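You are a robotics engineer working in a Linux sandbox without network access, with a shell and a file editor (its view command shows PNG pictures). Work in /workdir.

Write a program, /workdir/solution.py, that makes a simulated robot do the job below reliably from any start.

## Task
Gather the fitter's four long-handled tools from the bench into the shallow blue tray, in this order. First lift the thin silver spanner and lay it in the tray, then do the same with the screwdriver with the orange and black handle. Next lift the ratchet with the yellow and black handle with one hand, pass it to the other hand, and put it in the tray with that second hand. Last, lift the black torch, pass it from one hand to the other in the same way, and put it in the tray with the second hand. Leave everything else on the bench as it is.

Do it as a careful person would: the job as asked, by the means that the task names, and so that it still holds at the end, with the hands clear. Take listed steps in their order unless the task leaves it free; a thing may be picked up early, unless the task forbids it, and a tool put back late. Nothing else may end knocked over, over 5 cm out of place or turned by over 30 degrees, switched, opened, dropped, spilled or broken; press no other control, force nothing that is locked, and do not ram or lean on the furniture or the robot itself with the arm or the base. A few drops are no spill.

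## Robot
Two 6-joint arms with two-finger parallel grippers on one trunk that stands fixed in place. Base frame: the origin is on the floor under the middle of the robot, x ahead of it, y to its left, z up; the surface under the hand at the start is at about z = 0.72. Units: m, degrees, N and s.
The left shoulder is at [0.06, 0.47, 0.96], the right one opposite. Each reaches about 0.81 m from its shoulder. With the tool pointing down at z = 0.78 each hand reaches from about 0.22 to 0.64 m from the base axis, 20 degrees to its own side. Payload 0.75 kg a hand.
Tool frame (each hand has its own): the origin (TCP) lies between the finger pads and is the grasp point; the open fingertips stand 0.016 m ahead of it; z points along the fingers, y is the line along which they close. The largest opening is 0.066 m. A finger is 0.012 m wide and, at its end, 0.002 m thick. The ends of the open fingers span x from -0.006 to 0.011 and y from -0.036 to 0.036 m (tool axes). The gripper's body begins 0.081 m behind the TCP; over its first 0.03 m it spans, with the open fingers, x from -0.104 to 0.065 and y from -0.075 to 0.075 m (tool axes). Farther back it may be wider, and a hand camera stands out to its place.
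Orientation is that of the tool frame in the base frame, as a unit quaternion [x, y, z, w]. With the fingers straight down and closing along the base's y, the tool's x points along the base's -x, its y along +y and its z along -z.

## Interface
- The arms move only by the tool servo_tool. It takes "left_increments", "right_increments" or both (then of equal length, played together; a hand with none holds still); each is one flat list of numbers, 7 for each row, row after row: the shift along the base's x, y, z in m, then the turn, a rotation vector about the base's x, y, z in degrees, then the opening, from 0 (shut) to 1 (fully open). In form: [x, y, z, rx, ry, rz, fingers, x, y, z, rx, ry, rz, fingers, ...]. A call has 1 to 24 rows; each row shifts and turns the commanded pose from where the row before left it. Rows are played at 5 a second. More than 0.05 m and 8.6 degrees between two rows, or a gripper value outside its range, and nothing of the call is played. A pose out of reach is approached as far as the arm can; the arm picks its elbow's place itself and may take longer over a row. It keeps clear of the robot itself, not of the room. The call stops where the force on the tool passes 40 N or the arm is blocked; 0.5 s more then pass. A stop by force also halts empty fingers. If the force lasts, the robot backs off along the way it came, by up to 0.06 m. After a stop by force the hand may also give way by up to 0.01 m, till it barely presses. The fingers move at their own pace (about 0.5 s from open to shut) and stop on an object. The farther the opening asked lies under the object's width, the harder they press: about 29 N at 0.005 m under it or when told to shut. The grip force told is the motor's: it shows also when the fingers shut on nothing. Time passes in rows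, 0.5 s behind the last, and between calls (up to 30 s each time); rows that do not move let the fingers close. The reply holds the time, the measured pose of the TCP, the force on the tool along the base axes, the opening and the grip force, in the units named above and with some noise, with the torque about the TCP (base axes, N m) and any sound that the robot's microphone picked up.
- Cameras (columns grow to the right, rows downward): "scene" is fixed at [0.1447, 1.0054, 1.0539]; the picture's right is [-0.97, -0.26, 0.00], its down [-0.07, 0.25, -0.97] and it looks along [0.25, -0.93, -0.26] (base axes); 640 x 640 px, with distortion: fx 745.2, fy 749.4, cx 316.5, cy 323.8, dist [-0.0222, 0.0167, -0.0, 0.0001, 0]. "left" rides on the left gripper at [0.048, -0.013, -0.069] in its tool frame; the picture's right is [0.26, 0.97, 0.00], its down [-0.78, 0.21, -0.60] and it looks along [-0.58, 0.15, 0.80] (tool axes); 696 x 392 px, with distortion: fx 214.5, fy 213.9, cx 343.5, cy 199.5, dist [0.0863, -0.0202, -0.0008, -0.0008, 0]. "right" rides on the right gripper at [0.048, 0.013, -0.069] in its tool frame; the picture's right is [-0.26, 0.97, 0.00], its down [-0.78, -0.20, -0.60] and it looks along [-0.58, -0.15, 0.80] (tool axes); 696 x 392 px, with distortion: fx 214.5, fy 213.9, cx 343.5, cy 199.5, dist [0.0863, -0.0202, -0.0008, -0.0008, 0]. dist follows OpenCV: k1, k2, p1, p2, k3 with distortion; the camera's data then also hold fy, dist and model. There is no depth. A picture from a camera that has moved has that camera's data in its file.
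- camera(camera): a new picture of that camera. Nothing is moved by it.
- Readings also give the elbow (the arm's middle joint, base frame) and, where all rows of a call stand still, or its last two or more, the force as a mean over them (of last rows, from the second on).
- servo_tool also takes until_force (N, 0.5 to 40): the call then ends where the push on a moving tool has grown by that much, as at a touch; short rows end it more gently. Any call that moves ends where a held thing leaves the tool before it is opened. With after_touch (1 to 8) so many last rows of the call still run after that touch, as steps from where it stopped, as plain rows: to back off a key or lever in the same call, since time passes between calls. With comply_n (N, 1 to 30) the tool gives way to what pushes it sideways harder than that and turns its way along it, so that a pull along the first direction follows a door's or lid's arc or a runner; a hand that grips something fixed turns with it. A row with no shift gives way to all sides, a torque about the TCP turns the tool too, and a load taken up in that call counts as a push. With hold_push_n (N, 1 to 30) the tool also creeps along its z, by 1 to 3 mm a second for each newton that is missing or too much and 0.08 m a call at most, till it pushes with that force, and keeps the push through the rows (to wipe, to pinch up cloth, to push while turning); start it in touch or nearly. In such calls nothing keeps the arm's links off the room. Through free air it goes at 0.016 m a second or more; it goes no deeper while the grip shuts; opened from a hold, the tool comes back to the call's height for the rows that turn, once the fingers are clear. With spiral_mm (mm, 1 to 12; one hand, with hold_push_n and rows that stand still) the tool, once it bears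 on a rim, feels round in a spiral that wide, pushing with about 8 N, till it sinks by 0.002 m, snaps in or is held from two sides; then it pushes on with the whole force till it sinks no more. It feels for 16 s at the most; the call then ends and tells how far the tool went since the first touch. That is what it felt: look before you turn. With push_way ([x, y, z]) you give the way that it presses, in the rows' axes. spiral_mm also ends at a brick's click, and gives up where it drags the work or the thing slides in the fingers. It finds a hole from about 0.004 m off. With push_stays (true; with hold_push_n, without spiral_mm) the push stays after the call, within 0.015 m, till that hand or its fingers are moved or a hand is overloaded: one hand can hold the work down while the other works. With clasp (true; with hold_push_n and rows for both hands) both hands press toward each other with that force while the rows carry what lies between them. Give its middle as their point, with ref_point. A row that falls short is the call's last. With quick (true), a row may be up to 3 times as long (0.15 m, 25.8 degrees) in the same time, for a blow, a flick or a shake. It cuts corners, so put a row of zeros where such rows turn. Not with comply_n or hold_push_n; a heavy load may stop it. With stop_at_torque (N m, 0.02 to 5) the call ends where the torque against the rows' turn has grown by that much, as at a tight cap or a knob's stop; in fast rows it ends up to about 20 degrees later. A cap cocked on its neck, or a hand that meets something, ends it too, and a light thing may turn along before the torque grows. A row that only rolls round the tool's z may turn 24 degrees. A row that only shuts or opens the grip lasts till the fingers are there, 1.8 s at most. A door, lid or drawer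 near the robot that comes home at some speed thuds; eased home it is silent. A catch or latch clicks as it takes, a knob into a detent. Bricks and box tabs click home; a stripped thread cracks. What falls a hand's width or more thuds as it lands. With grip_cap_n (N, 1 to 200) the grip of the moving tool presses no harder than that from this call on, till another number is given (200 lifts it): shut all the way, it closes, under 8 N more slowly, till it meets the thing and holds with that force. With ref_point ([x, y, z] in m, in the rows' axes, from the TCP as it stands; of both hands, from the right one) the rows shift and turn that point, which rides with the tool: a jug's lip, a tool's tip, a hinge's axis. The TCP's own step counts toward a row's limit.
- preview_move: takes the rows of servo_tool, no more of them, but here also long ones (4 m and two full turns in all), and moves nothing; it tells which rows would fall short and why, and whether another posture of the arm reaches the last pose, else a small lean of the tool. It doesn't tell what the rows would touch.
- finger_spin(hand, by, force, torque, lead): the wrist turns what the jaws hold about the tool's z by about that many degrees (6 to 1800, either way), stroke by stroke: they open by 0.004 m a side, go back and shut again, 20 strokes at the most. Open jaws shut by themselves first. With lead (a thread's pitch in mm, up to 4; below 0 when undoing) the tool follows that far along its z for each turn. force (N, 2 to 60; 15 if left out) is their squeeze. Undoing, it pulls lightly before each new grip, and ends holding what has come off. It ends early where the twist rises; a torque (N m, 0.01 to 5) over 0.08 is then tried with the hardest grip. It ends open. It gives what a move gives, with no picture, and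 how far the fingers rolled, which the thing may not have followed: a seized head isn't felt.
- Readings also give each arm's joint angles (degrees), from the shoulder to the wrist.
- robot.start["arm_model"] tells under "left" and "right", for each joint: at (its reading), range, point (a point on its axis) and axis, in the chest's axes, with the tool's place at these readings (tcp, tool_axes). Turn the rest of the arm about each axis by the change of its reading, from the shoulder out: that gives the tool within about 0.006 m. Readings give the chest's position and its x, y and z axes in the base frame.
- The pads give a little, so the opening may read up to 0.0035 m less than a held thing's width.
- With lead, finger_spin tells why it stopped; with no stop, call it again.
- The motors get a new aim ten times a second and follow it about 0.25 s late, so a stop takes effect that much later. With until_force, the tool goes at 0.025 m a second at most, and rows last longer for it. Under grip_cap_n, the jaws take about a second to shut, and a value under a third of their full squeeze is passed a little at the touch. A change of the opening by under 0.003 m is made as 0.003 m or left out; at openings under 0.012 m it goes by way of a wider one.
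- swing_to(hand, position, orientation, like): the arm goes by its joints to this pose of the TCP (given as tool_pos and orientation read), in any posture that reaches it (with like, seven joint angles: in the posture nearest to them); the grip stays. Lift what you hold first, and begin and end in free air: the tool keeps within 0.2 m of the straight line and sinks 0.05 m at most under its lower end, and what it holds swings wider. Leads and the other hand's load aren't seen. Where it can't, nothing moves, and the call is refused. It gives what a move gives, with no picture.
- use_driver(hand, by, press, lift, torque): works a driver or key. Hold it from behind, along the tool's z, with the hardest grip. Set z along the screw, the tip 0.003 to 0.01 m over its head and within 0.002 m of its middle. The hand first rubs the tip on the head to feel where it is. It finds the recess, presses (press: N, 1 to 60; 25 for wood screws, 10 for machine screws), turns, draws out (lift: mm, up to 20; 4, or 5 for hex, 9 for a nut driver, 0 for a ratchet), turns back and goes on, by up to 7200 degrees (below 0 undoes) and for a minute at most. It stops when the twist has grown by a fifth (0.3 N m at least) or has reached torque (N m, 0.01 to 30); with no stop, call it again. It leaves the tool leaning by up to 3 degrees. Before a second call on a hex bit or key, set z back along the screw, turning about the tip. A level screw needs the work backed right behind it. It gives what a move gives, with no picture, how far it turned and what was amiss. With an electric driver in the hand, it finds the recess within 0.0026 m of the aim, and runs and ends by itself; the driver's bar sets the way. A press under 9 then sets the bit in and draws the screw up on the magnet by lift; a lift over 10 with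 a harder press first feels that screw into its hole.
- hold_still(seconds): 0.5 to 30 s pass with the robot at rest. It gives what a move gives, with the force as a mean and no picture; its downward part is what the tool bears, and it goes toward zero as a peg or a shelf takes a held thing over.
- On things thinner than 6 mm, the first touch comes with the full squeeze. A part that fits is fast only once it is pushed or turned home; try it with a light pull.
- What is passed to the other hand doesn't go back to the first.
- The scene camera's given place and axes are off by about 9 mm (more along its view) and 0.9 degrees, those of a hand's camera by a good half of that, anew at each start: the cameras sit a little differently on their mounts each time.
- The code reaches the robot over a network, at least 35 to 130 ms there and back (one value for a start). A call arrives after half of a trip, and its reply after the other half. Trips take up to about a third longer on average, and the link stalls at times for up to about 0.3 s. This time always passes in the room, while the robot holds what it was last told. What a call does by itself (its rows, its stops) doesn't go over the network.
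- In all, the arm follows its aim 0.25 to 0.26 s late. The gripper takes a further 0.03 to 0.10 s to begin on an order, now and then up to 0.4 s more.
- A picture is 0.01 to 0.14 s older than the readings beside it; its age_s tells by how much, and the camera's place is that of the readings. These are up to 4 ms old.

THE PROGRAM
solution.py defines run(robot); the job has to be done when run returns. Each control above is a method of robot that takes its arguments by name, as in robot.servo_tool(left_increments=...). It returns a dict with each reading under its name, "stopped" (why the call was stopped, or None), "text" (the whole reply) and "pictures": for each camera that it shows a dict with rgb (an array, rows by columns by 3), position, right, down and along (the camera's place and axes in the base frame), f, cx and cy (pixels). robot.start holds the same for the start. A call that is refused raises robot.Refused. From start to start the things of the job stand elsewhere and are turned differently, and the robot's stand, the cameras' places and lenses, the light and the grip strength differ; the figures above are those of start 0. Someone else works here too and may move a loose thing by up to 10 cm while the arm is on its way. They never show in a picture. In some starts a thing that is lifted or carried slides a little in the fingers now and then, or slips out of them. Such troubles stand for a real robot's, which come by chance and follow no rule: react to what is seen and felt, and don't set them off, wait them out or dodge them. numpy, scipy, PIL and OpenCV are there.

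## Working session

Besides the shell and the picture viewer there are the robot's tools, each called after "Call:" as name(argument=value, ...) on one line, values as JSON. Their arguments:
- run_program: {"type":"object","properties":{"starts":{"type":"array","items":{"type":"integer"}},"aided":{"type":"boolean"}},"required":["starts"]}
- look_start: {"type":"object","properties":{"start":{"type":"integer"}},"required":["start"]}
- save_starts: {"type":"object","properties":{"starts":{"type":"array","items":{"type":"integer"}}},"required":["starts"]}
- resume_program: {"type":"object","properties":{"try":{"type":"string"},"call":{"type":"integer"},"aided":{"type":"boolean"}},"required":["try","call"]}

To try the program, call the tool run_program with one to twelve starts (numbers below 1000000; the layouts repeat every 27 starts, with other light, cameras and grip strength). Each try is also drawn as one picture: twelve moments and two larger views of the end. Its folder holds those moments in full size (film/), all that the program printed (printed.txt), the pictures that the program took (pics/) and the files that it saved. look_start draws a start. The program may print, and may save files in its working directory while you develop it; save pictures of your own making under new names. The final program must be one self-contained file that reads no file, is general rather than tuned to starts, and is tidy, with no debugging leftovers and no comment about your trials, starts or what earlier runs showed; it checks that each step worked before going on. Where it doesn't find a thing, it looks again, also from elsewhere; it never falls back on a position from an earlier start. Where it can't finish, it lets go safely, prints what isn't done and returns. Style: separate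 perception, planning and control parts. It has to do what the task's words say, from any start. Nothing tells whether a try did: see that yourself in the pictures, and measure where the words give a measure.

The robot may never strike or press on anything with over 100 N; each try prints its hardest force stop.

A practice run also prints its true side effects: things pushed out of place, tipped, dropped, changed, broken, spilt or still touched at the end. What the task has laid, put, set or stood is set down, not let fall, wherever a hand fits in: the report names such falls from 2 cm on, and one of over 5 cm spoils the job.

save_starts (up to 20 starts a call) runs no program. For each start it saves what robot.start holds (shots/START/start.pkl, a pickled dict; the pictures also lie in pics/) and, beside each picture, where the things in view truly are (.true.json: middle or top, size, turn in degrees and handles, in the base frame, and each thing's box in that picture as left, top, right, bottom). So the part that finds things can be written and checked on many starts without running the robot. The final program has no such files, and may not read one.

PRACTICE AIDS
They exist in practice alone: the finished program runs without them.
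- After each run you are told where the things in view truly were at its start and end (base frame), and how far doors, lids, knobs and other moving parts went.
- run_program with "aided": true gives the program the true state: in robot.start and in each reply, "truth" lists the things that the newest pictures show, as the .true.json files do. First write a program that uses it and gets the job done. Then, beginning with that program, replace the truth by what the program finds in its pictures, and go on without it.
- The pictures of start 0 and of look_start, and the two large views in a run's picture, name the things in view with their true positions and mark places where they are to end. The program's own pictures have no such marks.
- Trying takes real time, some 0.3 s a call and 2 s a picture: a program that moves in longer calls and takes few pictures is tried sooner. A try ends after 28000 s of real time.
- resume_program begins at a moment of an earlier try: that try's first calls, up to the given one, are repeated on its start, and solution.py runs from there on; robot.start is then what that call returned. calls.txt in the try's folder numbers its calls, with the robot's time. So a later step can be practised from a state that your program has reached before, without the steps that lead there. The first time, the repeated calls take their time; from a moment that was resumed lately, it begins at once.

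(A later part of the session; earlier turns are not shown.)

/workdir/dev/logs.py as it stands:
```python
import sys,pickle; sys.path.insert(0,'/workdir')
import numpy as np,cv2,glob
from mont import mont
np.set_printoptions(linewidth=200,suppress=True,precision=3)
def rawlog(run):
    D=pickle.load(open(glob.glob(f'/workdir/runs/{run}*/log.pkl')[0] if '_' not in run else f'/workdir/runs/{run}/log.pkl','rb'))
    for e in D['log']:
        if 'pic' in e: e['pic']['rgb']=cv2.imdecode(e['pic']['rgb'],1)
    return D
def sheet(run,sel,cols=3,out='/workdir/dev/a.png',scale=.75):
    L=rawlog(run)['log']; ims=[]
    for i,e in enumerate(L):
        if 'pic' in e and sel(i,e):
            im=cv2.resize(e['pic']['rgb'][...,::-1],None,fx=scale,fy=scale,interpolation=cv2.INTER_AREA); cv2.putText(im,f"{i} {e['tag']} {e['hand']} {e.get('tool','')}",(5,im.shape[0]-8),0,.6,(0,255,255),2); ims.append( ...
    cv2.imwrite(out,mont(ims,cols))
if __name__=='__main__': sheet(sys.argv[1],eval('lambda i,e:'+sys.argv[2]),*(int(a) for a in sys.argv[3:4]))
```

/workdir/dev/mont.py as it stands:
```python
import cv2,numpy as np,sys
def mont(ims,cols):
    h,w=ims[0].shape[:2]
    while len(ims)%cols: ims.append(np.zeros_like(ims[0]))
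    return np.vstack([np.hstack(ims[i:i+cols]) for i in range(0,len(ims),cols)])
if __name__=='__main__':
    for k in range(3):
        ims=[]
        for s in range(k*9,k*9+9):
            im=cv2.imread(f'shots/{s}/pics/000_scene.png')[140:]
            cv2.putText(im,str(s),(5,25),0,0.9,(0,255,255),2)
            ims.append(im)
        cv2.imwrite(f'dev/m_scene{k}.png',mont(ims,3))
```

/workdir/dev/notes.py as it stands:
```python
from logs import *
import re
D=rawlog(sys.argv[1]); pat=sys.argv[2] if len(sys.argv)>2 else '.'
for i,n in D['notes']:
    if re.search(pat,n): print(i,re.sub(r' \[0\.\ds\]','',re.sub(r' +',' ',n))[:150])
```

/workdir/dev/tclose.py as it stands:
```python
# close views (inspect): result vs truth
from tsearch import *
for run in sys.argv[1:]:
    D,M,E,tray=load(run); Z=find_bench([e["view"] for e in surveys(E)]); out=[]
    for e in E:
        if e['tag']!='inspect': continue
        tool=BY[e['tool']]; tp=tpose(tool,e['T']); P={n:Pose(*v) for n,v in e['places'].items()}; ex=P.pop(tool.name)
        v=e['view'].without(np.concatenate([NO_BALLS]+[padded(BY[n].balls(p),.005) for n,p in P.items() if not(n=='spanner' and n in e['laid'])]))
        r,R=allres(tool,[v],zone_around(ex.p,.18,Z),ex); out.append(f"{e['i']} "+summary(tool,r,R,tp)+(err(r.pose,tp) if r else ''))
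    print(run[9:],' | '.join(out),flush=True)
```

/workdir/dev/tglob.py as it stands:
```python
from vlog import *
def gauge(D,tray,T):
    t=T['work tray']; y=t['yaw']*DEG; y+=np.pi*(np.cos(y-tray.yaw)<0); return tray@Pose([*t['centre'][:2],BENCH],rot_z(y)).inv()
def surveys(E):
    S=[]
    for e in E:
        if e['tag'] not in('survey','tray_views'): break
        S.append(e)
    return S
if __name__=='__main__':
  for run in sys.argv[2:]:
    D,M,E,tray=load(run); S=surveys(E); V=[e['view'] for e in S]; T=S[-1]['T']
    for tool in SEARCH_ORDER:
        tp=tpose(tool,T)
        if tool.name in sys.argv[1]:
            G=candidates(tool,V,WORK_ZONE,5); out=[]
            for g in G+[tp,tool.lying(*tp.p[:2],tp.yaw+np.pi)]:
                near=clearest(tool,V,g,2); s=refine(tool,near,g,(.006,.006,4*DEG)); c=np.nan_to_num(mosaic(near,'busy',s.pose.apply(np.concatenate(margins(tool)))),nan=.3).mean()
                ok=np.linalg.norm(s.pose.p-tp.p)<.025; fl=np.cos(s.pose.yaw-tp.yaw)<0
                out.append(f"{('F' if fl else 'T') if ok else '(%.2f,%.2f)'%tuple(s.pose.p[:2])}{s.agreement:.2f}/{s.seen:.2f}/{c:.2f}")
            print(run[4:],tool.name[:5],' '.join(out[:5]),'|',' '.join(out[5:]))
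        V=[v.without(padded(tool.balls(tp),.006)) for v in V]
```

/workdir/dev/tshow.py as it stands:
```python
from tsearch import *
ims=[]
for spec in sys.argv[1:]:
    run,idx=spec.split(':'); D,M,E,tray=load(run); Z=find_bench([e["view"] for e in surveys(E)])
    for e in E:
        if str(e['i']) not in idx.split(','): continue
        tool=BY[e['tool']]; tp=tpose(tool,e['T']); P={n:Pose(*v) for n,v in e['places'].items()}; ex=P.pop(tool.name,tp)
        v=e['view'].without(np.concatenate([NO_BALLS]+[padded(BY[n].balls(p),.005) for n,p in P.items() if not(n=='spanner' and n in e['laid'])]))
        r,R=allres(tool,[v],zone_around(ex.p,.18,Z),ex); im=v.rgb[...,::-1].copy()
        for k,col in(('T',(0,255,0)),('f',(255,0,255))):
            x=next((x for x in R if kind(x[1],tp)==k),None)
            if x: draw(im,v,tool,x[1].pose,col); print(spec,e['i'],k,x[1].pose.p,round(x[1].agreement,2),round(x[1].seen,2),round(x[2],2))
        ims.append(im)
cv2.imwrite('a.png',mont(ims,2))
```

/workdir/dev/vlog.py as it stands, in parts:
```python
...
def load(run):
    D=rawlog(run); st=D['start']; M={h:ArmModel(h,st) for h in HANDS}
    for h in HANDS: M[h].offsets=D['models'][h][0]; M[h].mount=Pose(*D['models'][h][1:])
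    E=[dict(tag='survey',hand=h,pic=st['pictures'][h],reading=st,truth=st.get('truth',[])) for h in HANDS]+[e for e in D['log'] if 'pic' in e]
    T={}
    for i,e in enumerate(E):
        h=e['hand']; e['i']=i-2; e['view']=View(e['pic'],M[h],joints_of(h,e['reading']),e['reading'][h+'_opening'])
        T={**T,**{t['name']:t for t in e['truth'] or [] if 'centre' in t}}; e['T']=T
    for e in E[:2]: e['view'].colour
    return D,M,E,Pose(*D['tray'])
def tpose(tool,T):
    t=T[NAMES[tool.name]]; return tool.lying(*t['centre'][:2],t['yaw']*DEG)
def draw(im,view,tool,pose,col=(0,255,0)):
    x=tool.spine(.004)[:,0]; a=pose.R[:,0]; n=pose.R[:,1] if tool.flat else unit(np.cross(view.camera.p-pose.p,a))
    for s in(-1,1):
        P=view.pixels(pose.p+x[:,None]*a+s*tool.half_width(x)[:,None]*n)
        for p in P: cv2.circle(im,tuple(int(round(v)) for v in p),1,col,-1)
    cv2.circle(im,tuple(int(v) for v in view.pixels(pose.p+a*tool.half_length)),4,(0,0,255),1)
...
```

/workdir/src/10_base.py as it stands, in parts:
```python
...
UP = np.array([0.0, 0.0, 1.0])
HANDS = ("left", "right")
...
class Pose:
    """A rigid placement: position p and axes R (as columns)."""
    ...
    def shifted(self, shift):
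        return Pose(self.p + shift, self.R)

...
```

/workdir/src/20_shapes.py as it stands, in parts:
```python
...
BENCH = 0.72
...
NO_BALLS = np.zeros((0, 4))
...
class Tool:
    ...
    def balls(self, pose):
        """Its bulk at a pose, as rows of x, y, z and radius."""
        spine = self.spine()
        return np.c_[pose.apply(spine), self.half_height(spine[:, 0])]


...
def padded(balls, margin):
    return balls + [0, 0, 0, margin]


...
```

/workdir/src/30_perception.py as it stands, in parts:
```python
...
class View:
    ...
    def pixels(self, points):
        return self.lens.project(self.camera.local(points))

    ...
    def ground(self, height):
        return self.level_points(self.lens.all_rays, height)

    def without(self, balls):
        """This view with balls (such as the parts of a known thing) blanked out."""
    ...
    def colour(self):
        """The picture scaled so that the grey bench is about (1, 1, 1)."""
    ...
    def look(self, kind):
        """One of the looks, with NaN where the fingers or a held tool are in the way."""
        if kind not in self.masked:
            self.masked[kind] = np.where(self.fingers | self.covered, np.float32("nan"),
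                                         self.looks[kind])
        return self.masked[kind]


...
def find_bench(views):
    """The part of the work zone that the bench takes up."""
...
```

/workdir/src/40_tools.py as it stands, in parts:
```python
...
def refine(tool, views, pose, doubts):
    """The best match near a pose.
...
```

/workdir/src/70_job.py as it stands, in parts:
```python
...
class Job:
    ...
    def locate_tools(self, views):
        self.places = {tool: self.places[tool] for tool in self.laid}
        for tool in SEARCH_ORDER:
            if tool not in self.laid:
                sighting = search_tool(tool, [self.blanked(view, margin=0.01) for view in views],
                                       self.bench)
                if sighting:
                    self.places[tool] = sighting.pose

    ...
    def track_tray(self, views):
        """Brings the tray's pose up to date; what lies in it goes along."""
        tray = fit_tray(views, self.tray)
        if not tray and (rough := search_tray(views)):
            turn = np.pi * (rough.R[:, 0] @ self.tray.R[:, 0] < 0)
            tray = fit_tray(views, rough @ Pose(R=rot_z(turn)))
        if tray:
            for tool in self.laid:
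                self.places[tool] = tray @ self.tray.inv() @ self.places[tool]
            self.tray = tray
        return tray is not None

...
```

```bash
cd /workdir/dev && python3 logs.py 015_start60 'i>=174 and i<=197' 3; for s in 78 56 59 37 38; do echo $s; python3 notes.py 015_start$s 'fit_tray|search_tool .* 1 |>>>>' | cut -c1-75 | sed 's/np.float64//' | paste -sd' ' | sed 's/fit_tray//g; s/search_tool//g'; done
```

```text
78
47  spanner 1 0.57/1.00 at [ 0.311 -0.191 0.724] 100 61  (None, ((1.0), 0.33)) 61  (None, ((1.0), 0.33)) 63  (None, ((0.99), 0.36)) 63  (None, ((0.99), 0.36)) 65  ('[-4. 1. 0.] 0.3', ((1.0), 0.67)) 73  (None, ((1.0), 0.31)) 73  (None, ((1.0), 0.31)) 75  (None, ((1.0), 0.44)) 75  (None, ((1.0), 0.44)) 77  ('[2. 2. 0.] -0.4', ((1.0), 0.58)) 80  spanner 1 0.51/1.00 at [0.492 0.085 0.724] -46 83  screwdriver 1 0.59/1.00 at [0.508 0.379 0.732] 168 97  ('[-0. 3. 0.] -0.5', ((1.0), 0.67)) 102  ('[ 0. -3. 0.] -0.4', ((1.0), 0.67)) 105  screwdriver 1 0.69/1.00 at [0.485 0.162 0.734] -47 109  ratchet 1 0.68/1.00 at [0.554 0.304 0.732] -178 137  (None, ((1.0), 0.19)) 137  (None, ((1.0), 0.19)) 138  (None, ((1.0), 0.19)) 138  (None, ((1.0), 0.19)) 140  ('[-2. -3. 0.] 0.7', ((1.0), 0.5)) 148  ('[3. 0. 0.] -0.4', ((1.0), 0.56)) 151  ratchet 1 0.59/1.00 at [0.433 0.107 0.734] -42 154  torch 1 0.57/1.00 at [0.355 0.587 0.74 ] 172 181  (None, ((1.0), 0.33)) 181  (None, ((1.0), 0.33)) 182  (None, ((1.0), 0.33)) 182  (None, ((1.0), 0.33)) 184  ('[-0. -0. 0.] 0.2', ((1.0), 0.58)) 193  ('[ 2. -0. 0.] -0.2', ((1.0), 0.5)) 196  torch 1 0.53/0.56 at [0.5 0.117 0.739] 136 199  torch 1 0.40/0.78 at [0.512 0.111 0.738] -40 202  torch 1 0.44/0.75 at [0.499 0.118 0.739] -39 207 >>>> All four are in the tray.
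56
47  spanner 24 0.46/1.00 at [ 0.368 -0.439 0.724] 1 [1.3s] 49  spanner 1 0.51/1.00 at [ 0.368 -0.445 0.724] -176 63  (None, ((1.0), 0.31)) 63  (None, ((1.0), 0.31)) 65  (None, ((1.0), 0.28)) 65  (None, ((1.0), 0.33)) 67  ('[-3. 4. 0.] 0.1', ((0.99), 0.78)) 75  (None, ((1.0), 0.31)) 75  (None, ((1.0), 0.31)) 77  (None, ((1.0), 0.33)) 77  (None, ((1.0), 0.33)) 79  ('[-0. 0. 0.] -0.0', ((0.99), 0.75)) 82  spanner 1 0.55/1.00 at [ 0.378 -0.139 0.724] -3 86  screwdriver 1 0.61/1.00 at [0.428 0.221 0.732] -3 110  (None, ((1.0), 0.39)) 110  (None, ((1.0), 0.39)) 112  (None, ((1.0), 0.28)) 112  (None, ((1.0), 0.31)) 114  ('[ 0. -0. 0.] 0.2', ((0.99), 0.75)) 122  ('[-1. -2. 0.] -0.4', ((1.0), 0.56)) 125  screwdriver 1 0.71/1.00 at [ 0.398 -0.168 0.732] -4 128  ratchet 1 0.66/1.00 at [0.313 0.085 0.732] -57 152  ('[-1. -1. 0.] -0.1', ((1.0), 0.5)) 158  ('[1. 4. 0.] 0.5', ((1.0), 0.5)) 161  ratchet 1 0.55/1.00 at [ 0.429 -0.112 0.732] 0 164  torch 1 0.56/1.00 at [0.458 0.408 0.74 ] -128 166 >>>> The torch: it has been moved. 171  torch 1 0.55/0.59 at [0.459 0.314 0.74 ] -121 173  torch 1 0.57/1.00 at [0.46 0.313 0.739] -121 202  (None, ((1.0), 0.36)) 202  (None, ((1.0), 0.36)) 204  (None, ((1.0), 0.28)) 204  (None, ((1.0), 0.28)) 206  ('[1. 1. 0.] 0.2', ((0.99), 0.75)) 213  (None, ((0.99), 0.42)) 213  (None, ((0.99), 0.42)) 215  (None, ((1.0), 0.36)) 215  (None, ((1.0), 0.31)) 217  ('[0. 0. 0.] -0.0', ((0.98), 0.81)) 220  torch 1 0.64/0.99 at [ 0.448 -0.2 0.739] 1 224 >>>> All four are in the tray.
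59
48  spanner 1 0.49/1.00 at [ 0.452 -0.232 0.724] 85 62  ('[0. 0. 0.] -0.0', ((1.0), 0.56)) 69  ('[-0. -0. 0.] 0.0', ((1.0), 0.64)) 72  spanner 1 0.58/1.00 at [ 0.276 -0.114 0.726] -93 75  screwdriver 1 0.61/1.00 at [0.355 0.209 0.732] -176 89  (None, ((1.0), 0.44)) 89  (None, ((1.0), 0.44)) 91  ('[ 0. -0. 0.] 0.1', ((1.0), 0.72)) 98  (None, ((1.0), 0.42)) 98  (None, ((1.0), 0.42)) 99  (None, ((1.0), 0.42)) 99  (None, ((1.0), 0.42)) 101  ('[-1. -0. 0.] -0.1', ((1.0), 0.53)) 104  screwdriver 1 0.59/1.00 at [ 0.308 -0.06 0.734] -95 106  ratchet 1 0.67/1.00 at [0.529 0.08 0.732] 96 131  (None, ((1.0), 0.39)) 131  (None, ((1.0), 0.39)) 133  ('[-1. -0. 0.] -0.1', ((1.0), 0.47)) 140  (None, ((1.0), 0.42)) 140  (None, ((1.0), 0.42)) 142  ('[-0. -0. 0.] 0.2', ((1.0), 0.5)) 145  ratchet 1 0.66/1.00 at [ 0.253 -0.056 0.734] 89 148  torch 1 0.54/1.00 at [0.401 0.385 0.739] 19 173  ('[2. 1. 0.] -0.3', ((1.0), 0.47)) 181  ('[-2. 1. 0.] -0.0', ((1.0), 0.69)) 184  torch 1 0.56/0.99 at [ 0.337 -0.11 0.739] -95 188 >>>> All four are in the tray.
37
49  spanner 1 0.48/1.00 at [ 0.354 -0.428 0.724] 115 56 >>>> The spanner: it has been moved. 61  spanner 1 0.48/1.00 at [ 0.28 -0.444 0.724] 115 63  spanner 1 0.48/1.00 at [ 0.281 -0.445 0.724] 114 75  ('[1. 1. 0.] -0.2', ((1.0), 0.64)) 82  ('[-0. 0. 0.] -0.1', ((1.0), 0.64)) 85  spanner 1 0.55/1.00 at [ 0.302 -0.204 0.726] 74 88  screwdriver 1 0.64/1.00 at [0.302 0.293 0.732] -86 113  ('[-2. -0. 0.] -0.0', ((1.0), 0.64)) 119  ('[0. 3. 0.] 0.4', ((1.0), 0.67)) 122  screwdriver 1 0.71/1.00 at [ 0.347 -0.161 0.732] -108 125  ratchet 1 0.66/1.00 at [0.42 0.17 0.732] -97 151  ('[-0. 0. 0.] 0.1', ((1.0), 0.5)) 157  ('[ 1. -1. 0.] -0.1', ((1.0), 0.5)) 160  ratchet 1 0.60/1.00 at [ 0.282 -0.158 0.734] 73 163  torch 1 0.55/1.00 at [0.383 0.479 0.74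 ] -144 189  ('[ 0. -0. 0.] -0.1', ((1.0), 0.75)) 196  ('[ 2. -1. 0.] 0.1', ((1.0), 0.78)) 199  torch 1 0.64/0.95 at [ 0.367 -0.219 0.741] -103 203 >>>> All four are in the tray.
38
47  spanner 1 0.47/1.00 at [ 0.343 -0.312 0.724] -7 59  ('[ 1. -4. 0.] 0.1', ((1.0), 0.64)) 66  ('[0. 3. 0.] -0.2', ((1.0), 0.64)) 69  spanner 1 0.57/1.00 at [ 0.394 -0.029 0.726] -20 72  screwdriver 1 0.65/1.00 at [0.376 0.338 0.732] 0 83  (None, ((1.0), 0.36)) 83  (None, ((1.0), 0.36)) 85  (None, ((1.0), 0.39)) 85  (None, ((1.0), 0.39)) 87  ('[-2. 4. 0.] -0.2', ((1.0), 0.78)) 97  (None, ((1.0), 0.39)) 97  (None, ((1.0), 0.39)) 99  (None, ((1.0), 0.28)) 99  (None, ((1.0), 0.25)) 101  ('[-0. 0. 0.] -0.0', ((1.0), 0.92)) 104  screwdriver 1 0.72/1.00 at [ 0.339 -0.051 0.732] -22 106  ratchet 1 0.65/1.00 at [0.415 0.21 0.732] -48 130  (None, ((1.0), 0.44)) 130  (None, ((1.0), 0.44)) 132  ('[-5. 5. 0.] -0.0', ((1.0), 0.64)) 139  ('[ 7. -7. 0.] 0.4', ((0.99), 0.5)) 142  ratchet 1 0.57/1.00 at [0.364 0.002 0.734] 161 146  torch 1 0.53/1.00 at [0.407 0.583 0.74 ] -160 174  ('[ 1. -3. 0.] -0.1', ((1.0), 0.58)) 181  (None, ((1.0), 0.39)) 181  (None, ((1.0), 0.39)) 183  ('[-8. 6. 0.] -0.7', ((0.95), 0.69)) 186  torch 1 0.59/0.79 at [ 0.377 -0.094 0.739] -20 188  torch 1 0.57/0.79 at [ 0.377 -0.094 0.739] -20 190  torch 1 0.57/0.77 at [ 0.377 -0.094 0.739] -20 195 >>>> All four are in the tray.
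```

View /workdir/dev/a.png

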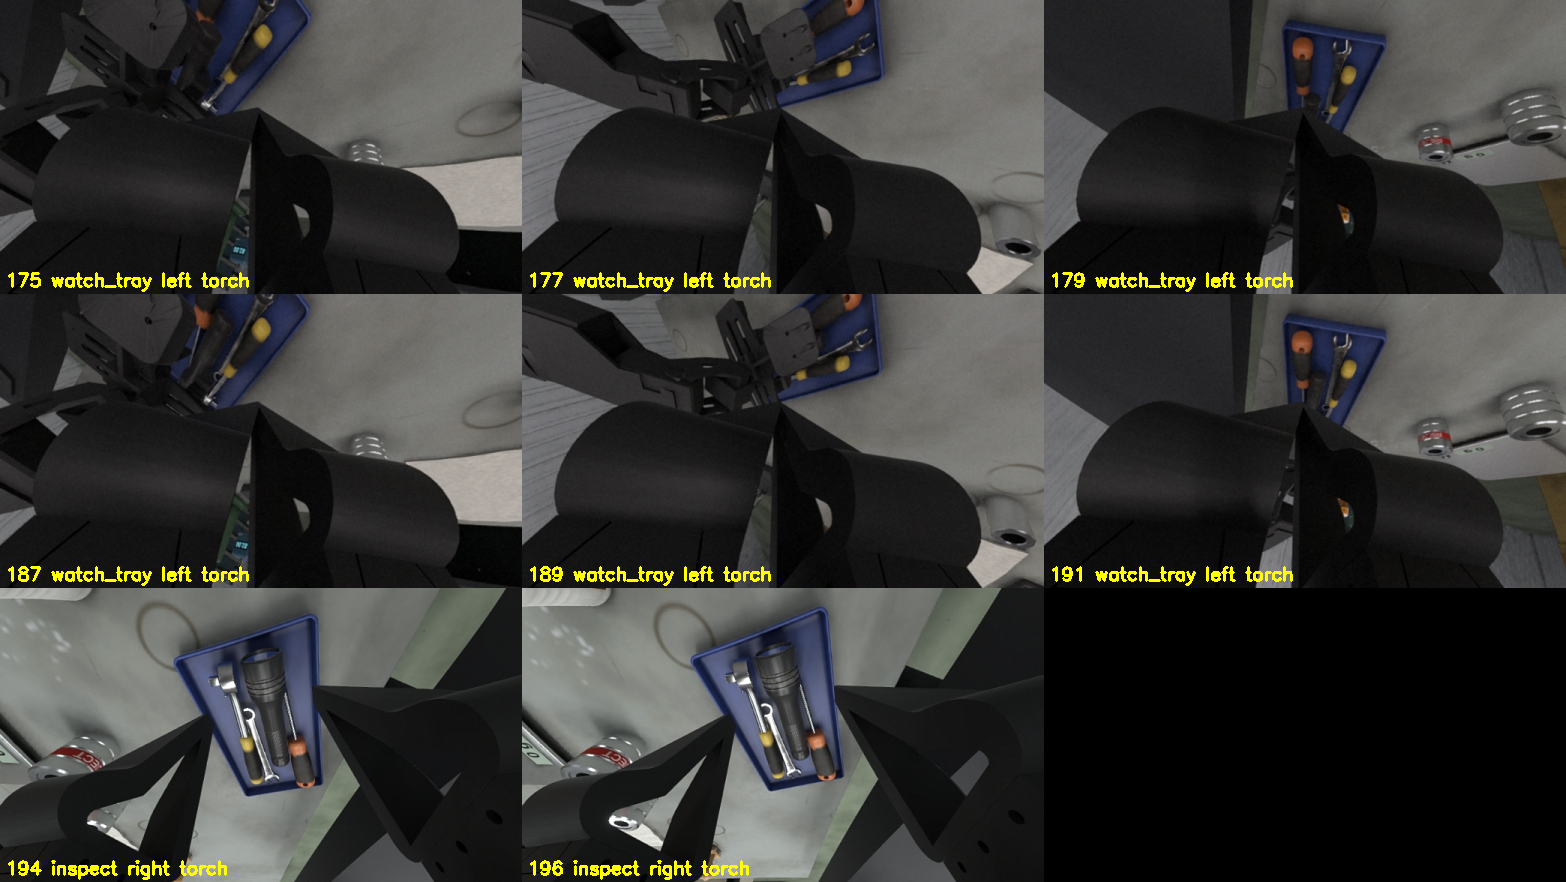

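```bash
cd /workdir/dev && cat tsearch.py && cat > tlook.py <<'E'
from tsearch import *
ims=[]
for spec in sys.argv[1:]:
    run,idx=spec.split(':'); D,M,E,tray=load(run)
    for e in E:
        if str(e['i']) not in idx.split(','): continue
        tool=BY[e['tool']]; tp=tpose(tool,e['T']); P={n:Pose(*v) for n,v in e['places'].items()}; ex=P.pop(tool.name,tp)
        v=e['view'].without(np.concatenate([NO_BALLS]+[padded(BY[n].balls(p),.004) for n,p in P.items() if not(n=='spanner' and n in e['laid'])]))
        im=v.rgb[...,::-1].copy(); draw(im,v,tool,tp.shifted(UP*.002)); c=v.pixels(tp.p).astype(int); x0=np.clip(c[0]-150,0,396); y0=np.clip(c[1]-150,0,92)
        g=lambda a:cv2.cvtColor((np.nan_to_num(a,nan=.5)*255).astype(np.uint8),cv2.COLOR_GRAY2BGR)
        for a in (im,g(v.look('dark')),g(v.look('blue')),g(v.look('busy'))): ims.append(cv2.resize(a[y0:y0+300,x0:x0+300],None,fx=1.25,fy=1.25))
        print(spec,e['i'],refine(tool,[v],tp.shifted(UP*.002),(.003,.003,.03)))
cv2.imwrite('a.png',mont(ims,4))
E
python3 notes.py 014_start51 'search_tool torch' | head; python3 tlook.py 015_start60:194 015_start78:198 | cut -c1-20,60-
```

```text
# survey search: result vs truth, and the best false candidate
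from tglob import *
import solution as S_, warnings; warnings.simplefilter('ignore')
def allres(tool,V,zone,expected=None):
    R=[]; old=S_.refine
    def rf(t,near,g,d):
        s=old(t,near,g,d); c=np.nan_to_num(mosaic(near,'busy',s.pose.apply(np.concatenate(margins(tool)))),nan=.3).mean(); R.append((s.score-c/2-(min(np.linalg.norm(s.pose.p-expected.p),.15) if expected else max(min(reach(h,s.pose.p) for h in HANDS)-.66,0)),s,c)); return s
    S_.refine=rf; r=search_tool(tool,V,zone,expected); S_.refine=old
    return r,sorted(R,key=lambda r:-r[0])
def kind(s,tp): return 'f' if np.linalg.norm((s.pose.p-tp.p)[:2])>.03 or abs(np.sin(s.pose.yaw-tp.yaw))>.2 else 'T' if np.cos(s.pose.yaw-tp.yaw)>0 else 'F'
def summary(tool,r,R,tp):
    o=f"{tool.name[:3]}:{kind(r,tp) if r else '-'}"
    for k in 'TFf':
        x=next((x for x in R if kind(x[1],tp)==k),None)
        if x and (k!='F' or tool in(SPANNER,TORCH)): o+=f" {k}{x[0]:.2f}({x[1].agreement:.2f})".replace('0.','.')
    return o
if __name__=='__main__':
  for run in sys.argv[1:]:
    D,M,E,tray=load(run); S=surveys(E); V=[e['view'] for e in S]; T=S[-1]["T"]; out=[]; t=time.time(); Z=find_bench(V)
    for tool in SEARCH_ORDER:
        tp=tpose(tool,T); r,R=allres(tool,V,Z); out.append(summary(tool,r,R,tp))
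        if r: V=[v.without(padded(tool.balls(r.pose),.01)) for v in V]
    print(run[9:],' | '.join(out),f'{time.time()-t:.0f}s',flush=True)
48 search_tool torch 23 0.44/0.90 at [0.338 0.574 0.739] -3
171 search_tool torch 1 0.57/1.00 at [0.353 0.587 0.738] 173
208 search_tool torch 1 None
223 search_tool torch 8 0.34/1.00 at [0.261 0.412 0.739] -93
226 search_tool torch 1 0.37/1.00 at [0.261 0.399 0.739] 95
239 search_tool torch 1 0.42/1.00 at [0.258 0.386 0.739] 93
247 search_tool torch 1 0.41/1.00 at [0.258 0.377 0.739] 93
255 search_tool torch 1 0.42/1.00 at [0.258 0.37 0.739] 93
263 search_tool torch 1 0.41/1.00 at [0.258 0.363 0.739] 93
274 search_tool torch 1 0.42/1.00 at [0.258 0.358 0.739] 93Traceback (most recent call last):
  File "/workdir/dev/tlook.py", line 13, in <module>
    cv2.imwrite('a.png',mont(ims,4))
                        ~~~~^^^^^^^
  File "/workdir/dev/mont.py", line 3, in mont
    h,w=ims[0].shape[:2]
        ~~~^^^
IndexError: list index out of range
```

View /workdir/dev/a.png

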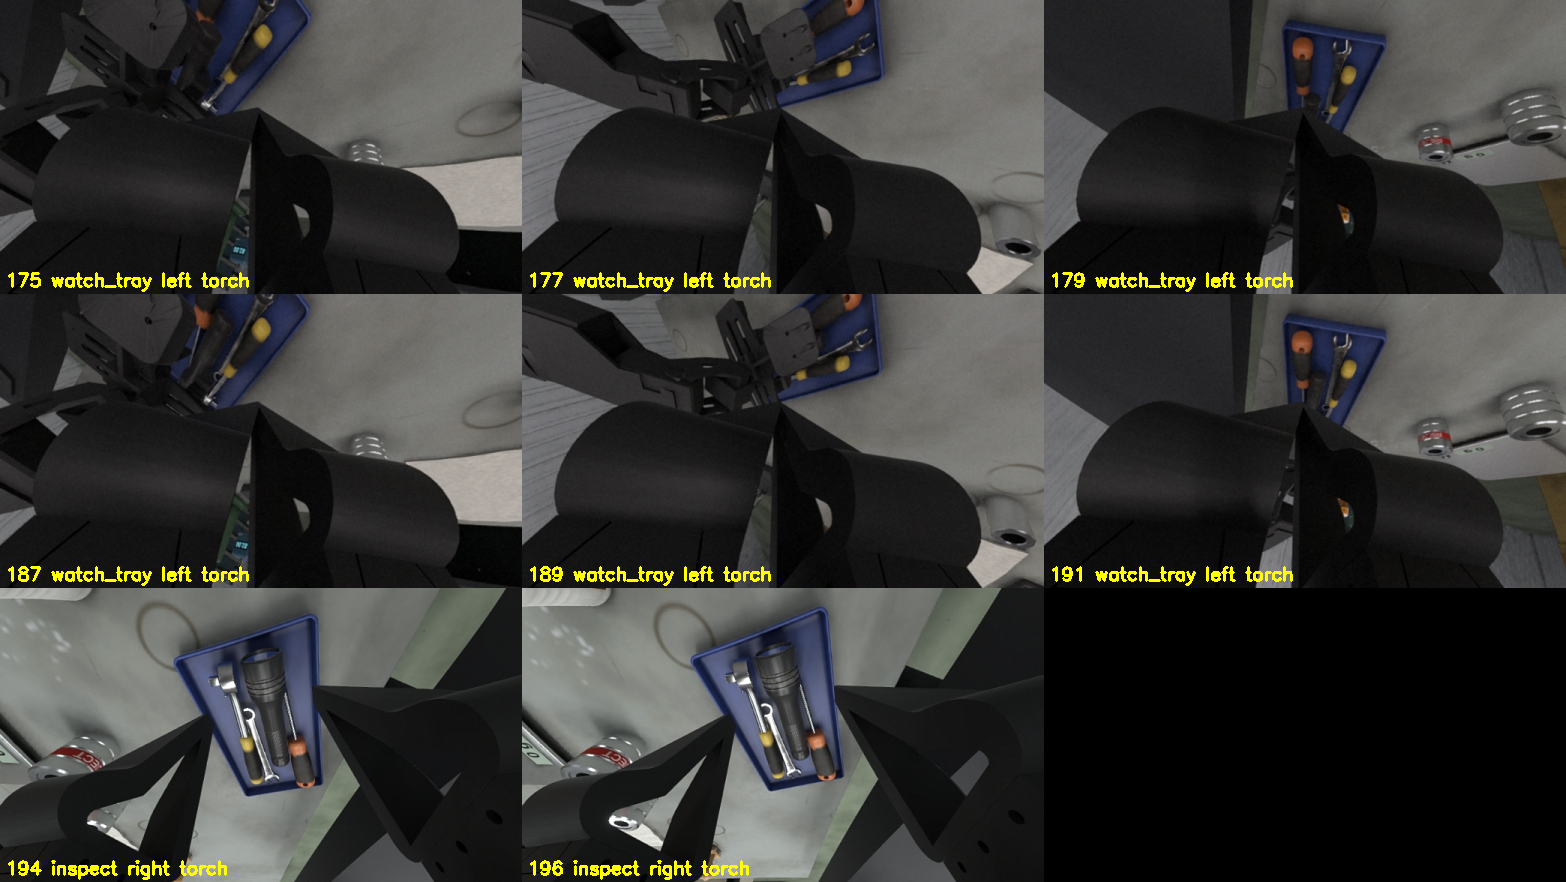

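```bash
cd /workdir/dev && sed -i "s/    E=\[dict(tag='survey'/    for k,e in enumerate(D['log']): e['k']=k\n    E=[dict(k=-1,tag='survey'/" vlog.py && sed -i "s/str(e\['i'\]) not in/str(e['k']) not in/" tlook.py tshow.py && python3 tlook.py 015_start60:194 015_start78:198 014_start51:207 | cut -c1-20,70-
```

```text
015_start60:194 56 Sc70>, agreement=np.float64(0.41544151306152344), seen=np.float64(0.75))
015_start78:198 56 Scb0>, agreement=np.float64(0.3329515069030052), seen=np.float64(0.7678571428571429))
014_start51:207 53 Sdd0>, agreement=np.float64(0.27296432005156074), seen=np.float64(0.9732142857142857))
```

View /workdir/dev/a.png

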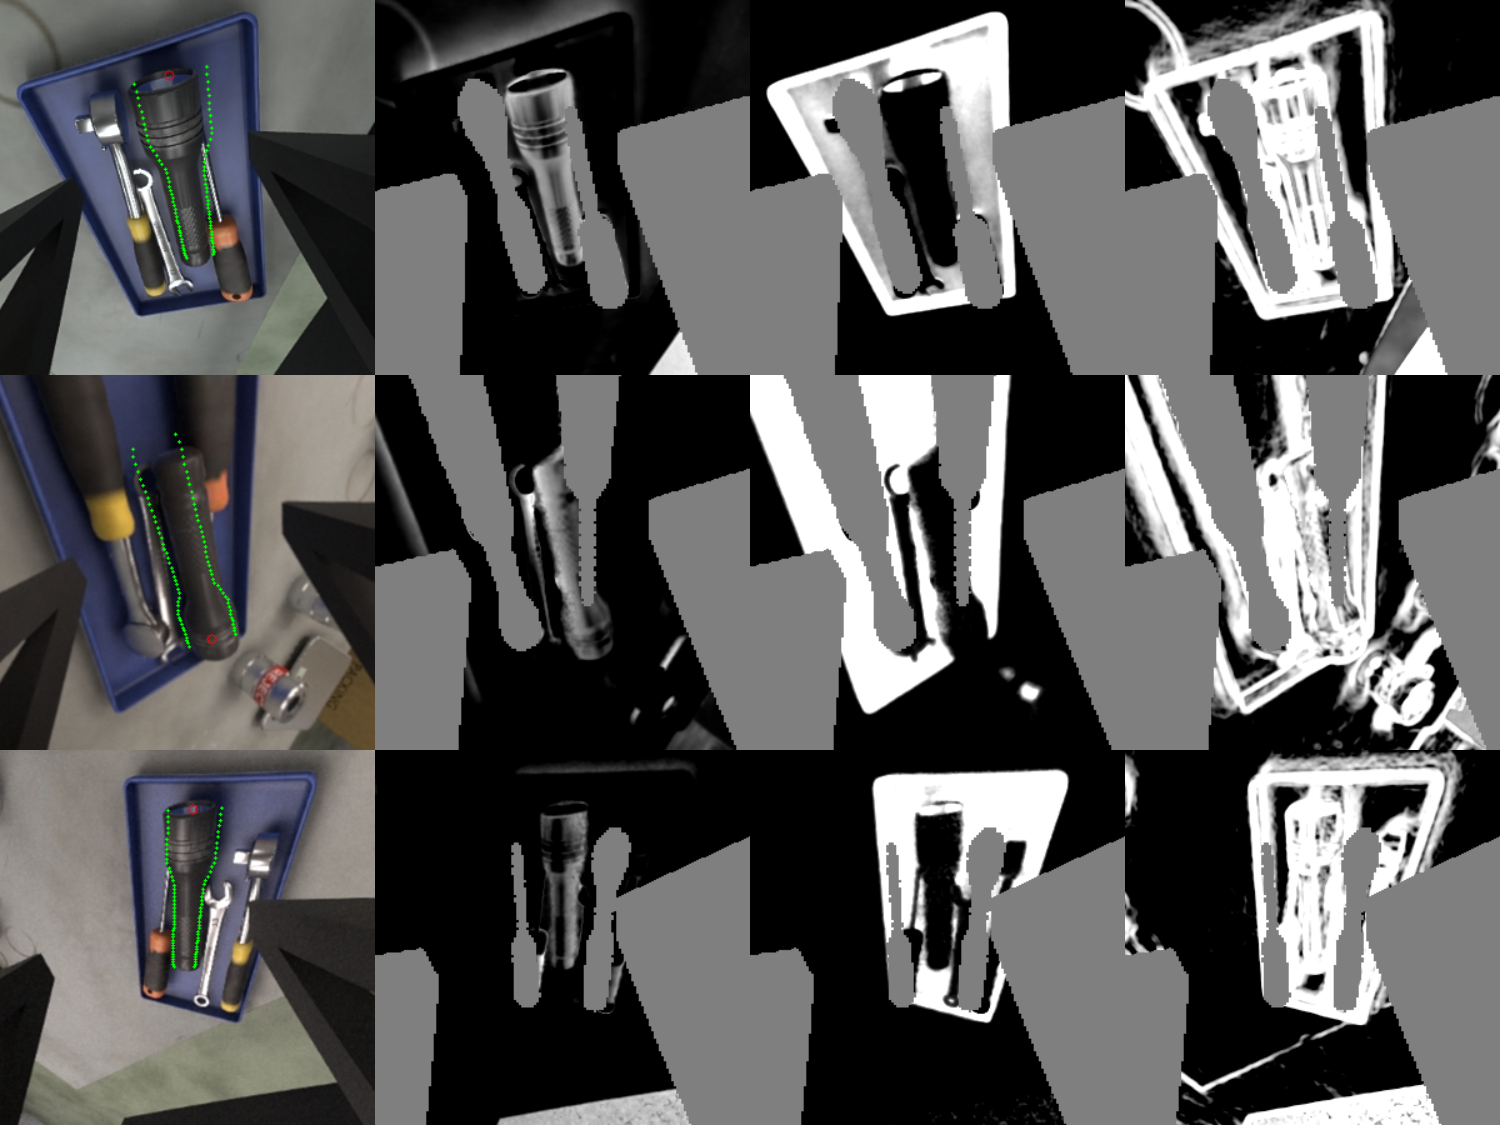

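```bash
cd /workdir/dev && cat > texp.py <<'E'
from tsearch import *
for run in sys.argv[1:]:
    D,M,E,tray=load(run); Z=find_bench([e["view"] for e in surveys(E)]); o={h:[] for h in HANDS}
    for e in E:
        v=e['view']; g=v.ground(BENCH); m=(g[...,0]>Z[0][0]+.02)&(g[...,0]<Z[0][1]-.02)&(g[...,1]>Z[1][0]+.02)&(g[...,1]<Z[1][1]-.02)&~v.fingers
        p=v.colour[m]; p=p[np.ptp(p,axis=1)<.2*p.max(1)]
        o[e['hand']].append(f"{e['tag'][0]}{np.median(p.mean(1)):.2f}"[0:] if len(p)>500 else '--')
    for h in HANDS: print(run[9:],h,M[h].white.round(),' '.join(o[h]).replace('0.','.'))
E
python3 texp.py 014_start51 015_start60 015_start78 015_start38
```

```text
51 left [154. 156. 156.] s1.04 s.92 s1.00 s1.10 s.96 t.87 t.83 t.84 t.79 t.81 i.78 c.87 c.80 l.80 l.80 i.84 i.93 c1.00 c.80 l.82 l.75 i.82 i.89 c.88 c.80 i.80 c.98 c.78 s1.00 s.99 s1.03 s1.00 i1.01 c.93 c.92 i1.01 c.94 i.96 c1.09 i.94 c.89 i.92 c.90 c.92 i1.02 c.95 c.88 i.97 c.94
51 right [84. 85. 73.] s1.63 s1.47 s1.55 s1.63 s1.42 t1.26 t1.69 t1.62 t1.60 t1.50 t1.47 t1.64 t1.69 i1.47 c1.35 c1.16 l1.24 l1.11 i1.38 i1.34 e1.45 l1.24 l1.18 i1.43 e1.37 l.35 l.49 i1.77 s1.60 s1.57 s1.42 s1.49
60 left [124. 123. 118.] s1.04 s.98 s1.00 s.99 s1.00 s.99 s.93 t.93 t.76 t.79 t.82 t.75 w.88 w.84 w.88 w.83 w.84 w.84 i1.02 c.95 c.97 i.88 i.86 c.85 c.81 w.83 w.92 w.90 i1.02 c.96 c.82 w.89 w.93 w.84 w.93 w.93 w.92 s.99 s.99 s.99 s.96 s1.00 s.93 s.96 s1.05 s.92 s.94
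60 right [104. 107. 103.] s1.03 s1.10 s1.14 s1.28 s1.31 s1.18 s1.09 t1.05 t1.19 t1.16 t1.14 t1.11 i1.06 c1.18 c1.14 i1.16 w1.16 w1.13 e1.11 i1.18 e1.00 i1.19 i1.25 s1.16 s1.21 s1.15 s1.29 s1.17 s1.14 s1.11 s1.13 s1.21 s1.24
78 left [142. 143. 137.] s1.04 s.99 s.99 s1.00 s1.03 s1.01 s1.09 t.85 t.94 t.87 t.81 t.82 w.78 w.80 w.95 w.78 w.77 w.88 i.94 c1.01 c.92 i.85 i.89 c.83 c.79 w.94 w.91 w.86 w1.03 i.97 c.80 c.85 w.94 w.93 w.87 w1.00
78 right [89. 88. 74.] s1.47 s1.58 s1.58 s1.58 s1.68 s1.43 s1.57 t1.57 t1.83 t1.77 t1.78 t1.62 i1.66 c1.43 c1.25 i1.56 w1.47 w1.63 e1.54 i1.48 e1.45 i1.58 i1.44 i1.57
38 left [138. 138. 134.] s1.07 s.99 s1.01 s.98 s1.03 s1.00 s1.00 t1.03 t.87 t.93 t.89 t1.03 w.96 w.98 i.94 c1.03 c.95 i.90 i.91 c.93 c.90 w.93 w1.02 w.93 i.99 c.89 c.81 w1.08 w.96 w.97
38 right [111. 109. 102.] s1.03 s1.09 s1.17 s1.30 s1.26 s1.25 s1.18 t1.12 t1.18 t1.28 t1.25 t1.13 i1.05 c1.29 c1.14 i1.22 w1.05 w1.26 w1.10 w1.04 w1.10 w1.12 e1.07 i1.38 e1.17 i1.13 i1.21 i1.18
```

```bash
cd /workdir/dev && R="011_start0 013_start18 013_start24 013_start3 013_start7 013_start14 013_start26 014_start51 014_start28 014_start29 014_start31 014_start32 014_start33 014_start35 015_start78 015_start56 015_start59 015_start60 015_start37 015_start38"; echo $R > runs.txt; cat > tz.py <<'E'
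from tsearch import *
for run in sys.argv[1:]:
    D,M,E,tray=load(run); print(run[9:],np.round(find_bench([e["view"] for e in surveys(E)]),2).ravel(),end='; ',flush=True)
E
python3 tz.py $R; (python3 tclose.py $R > c_old.txt &  python3 tsearch.py $R > s_old.txt; wait); cat s_old.txt
```

```text
0 [ 0.23  0.72 -0.57  0.75]; 18 [ 0.18  0.72 -0.58  0.75]; 24 [ 0.28  0.72 -0.53  0.82]; 3 [ 0.18  0.72 -0.57  0.76]; 7 [ 0.19  0.72 -0.62  0.7 ]; 14 [ 0.22  0.72 -0.57  0.74]; 26 [ 0.28  0.72 -0.63  0.69]; 51 [ 0.27  0.72 -0.69  0.81]; 28 [ 0.23  0.72 -0.57  0.76]; 29 [ 0.23  0.72 -0.58  0.74]; 31 [ 0.23  0.72 -0.63  0.68]; 32 [ 0.22  0.72 -0.57  0.75]; 33 [ 0.18  0.72 -0.57  0.76]; 35 [ 0.23  0.72 -0.52  0.81]; 78 [ 0.28  0.72 -0.69  0.81]; 56 [ 0.23  0.72 -0.58  0.75]; 59 [ 0.22  0.72 -0.57  0.76]; 60 [ 0.18  0.72 -0.57  0.76]; 37 [ 0.18  0.72 -0.58  0.75]; 38 [ 0.17  0.72 -0.63  0.7 ]; 0 scr:T T.30(.60) f-.03(.33) | rat:T T.32(.63) f.03(.34) | tor:T T.30(.57) F.05(.39) f-.04(.38) | spa:T T.22(.45) F.21(.45) f.02(.34) 7s
18 scr:T T.39(.63) f-.02(.28) | rat:T T.20(.57) f.01(.34) | tor:T T.22(.57) F.01(.36) f-.09(.29) | spa:T T.26(.46) F.25(.46) f.03(.35) 6s
24 scr:T T.14(.53) f-.10(.39) | rat:T T.17(.57) f-.05(.43) | tor:T T.08(.48) F-.01(.38) f-.11(.30) | spa:F T.16(.47) F.17(.47) f.05(.32) 6s
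3 scr:T T.40(.64) f.08(.36) | rat:T T.28(.59) f.01(.33) | tor:T T.28(.56) F-.04(.30) f-.16(.06) | spa:T T.29(.50) F.26(.50) f.03(.33) 6s
7 scr:T T.23(.62) f.02(.42) | rat:T T.20(.58) f.00(.35) | tor:T T.17(.49) F-.04(.34) f-.11(.27) | spa:F T.33(.57) F.34(.58) f.03(.31) 6s
14 scr:T T.35(.61) f.06(.40) | rat:T T.30(.62) f-.05(.35) | tor:T T.30(.56) F.06(.36) f.04(.52) | spa:T T.26(.50) F.26(.49) f.01(.34) 6s
26 scr:T T.29(.62) f-.03(.30) | rat:T T.32(.61) f.00(.39) | tor:T T.27(.58) F-.05(.38) f-.09(.21) | spa:T T.21(.43) F.21(.43) f.01(.27) 6s
51 scr:T T.23(.58) f-.02(.45) | rat:T T.23(.59) f-.07(.39) | tor:F T-.05(.43) F.04(.44) f-.02(.32) | spa:F T.13(.44) F.15(.46) f.04(.31) 6s
28 scr:T T.38(.64) f.06(.37) | rat:T T.36(.65) f.03(.45) | tor:T T.30(.59) F.04(.40) f.04(.51) | spa:T T.24(.44) F.19(.40) f.01(.40) 6s
29 scr:T T.33(.64) f-.10(.28) | rat:T T.17(.47) f-.00(.39) | tor:T T.20(.53) F.01(.34) f.00(.47) | spa:F T.19(.47) F.20(.48) f-.00(.32) 6s
31 scr:T T.39(.63) f.02(.42) | rat:T T.27(.65) f-.07(.03) | tor:T T.29(.55) F.03(.33) f-.02(.38) | spa:T T.30(.52) F.29(.51) f.03(.52) 6s
32 scr:T T.36(.67) f-.03(.29) | rat:T T.22(.60) f.03(.44) | tor:T T.17(.54) F-.08(.35) f-.02(.32) | spa:T T.29(.52) F.17(.41) f.05(.47) 6s
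33 scr:T T.22(.61) f.04(.44) | rat:T T.37(.65) f-.04(.34) | tor:T T.23(.56) F.10(.45) f-.12(.29) | spa:T T.25(.52) F.21(.48) f.08(.49) 6s
35 scr:T T.39(.64) f.06(.34) | rat:T T.42(.68) f-.05(.31) | tor:T T.23(.57) F.06(.39) f-.04(.39) | spa:T T.08(.36) F.06(.36) f.00(.50) 6s
78 scr:T T.20(.58) f-.04(.25) | rat:T T.22(.57) f-.04(.42) | tor:T T.18(.54) F-.00(.36) f.01(.31) | spa:T T.21(.50) F.13(.44) f.04(.31) 6s
56 scr:T T.36(.65) f-.04(.33) | rat:T T.23(.50) f.00(.38) | tor:T T.29(.56) F.07(.38) f-.07(.28) | spa:F T.19(.45) F.22(.46) f.04(.37) 6s
59 scr:T T.32(.65) f-.03(.29) | rat:T T.09(.57) f-.06(.19) | tor:T T.23(.55) F-.02(.36) f-.01(.34) | spa:T T.29(.51) F.27(.50) f.06(.49) 6s
60 scr:T T.26(.62) f.06(.46) | rat:T T.31(.65) f.01(.41) | tor:T T.24(.56) F.03(.37) f-.06(.07) | spa:T T.29(.54) F.26(.51) f.08(.42) 6s
37 scr:T T.39(.63) f.04(.37) | rat:T T.40(.65) f.07(.38) | tor:T T.21(.54) F.02(.38) f-.10(.00) | spa:T T.33(.54) F.32(.52) f.06(.44) 7s
38 scr:T T.34(.64) f-.01(.42) | rat:T T.43(.66) f.13(.49) | tor:T T.19(.54) F.04(.38) f-.12(.23) | spa:T T.14(.39) F.12(.38) f.05(.40) 6s
```

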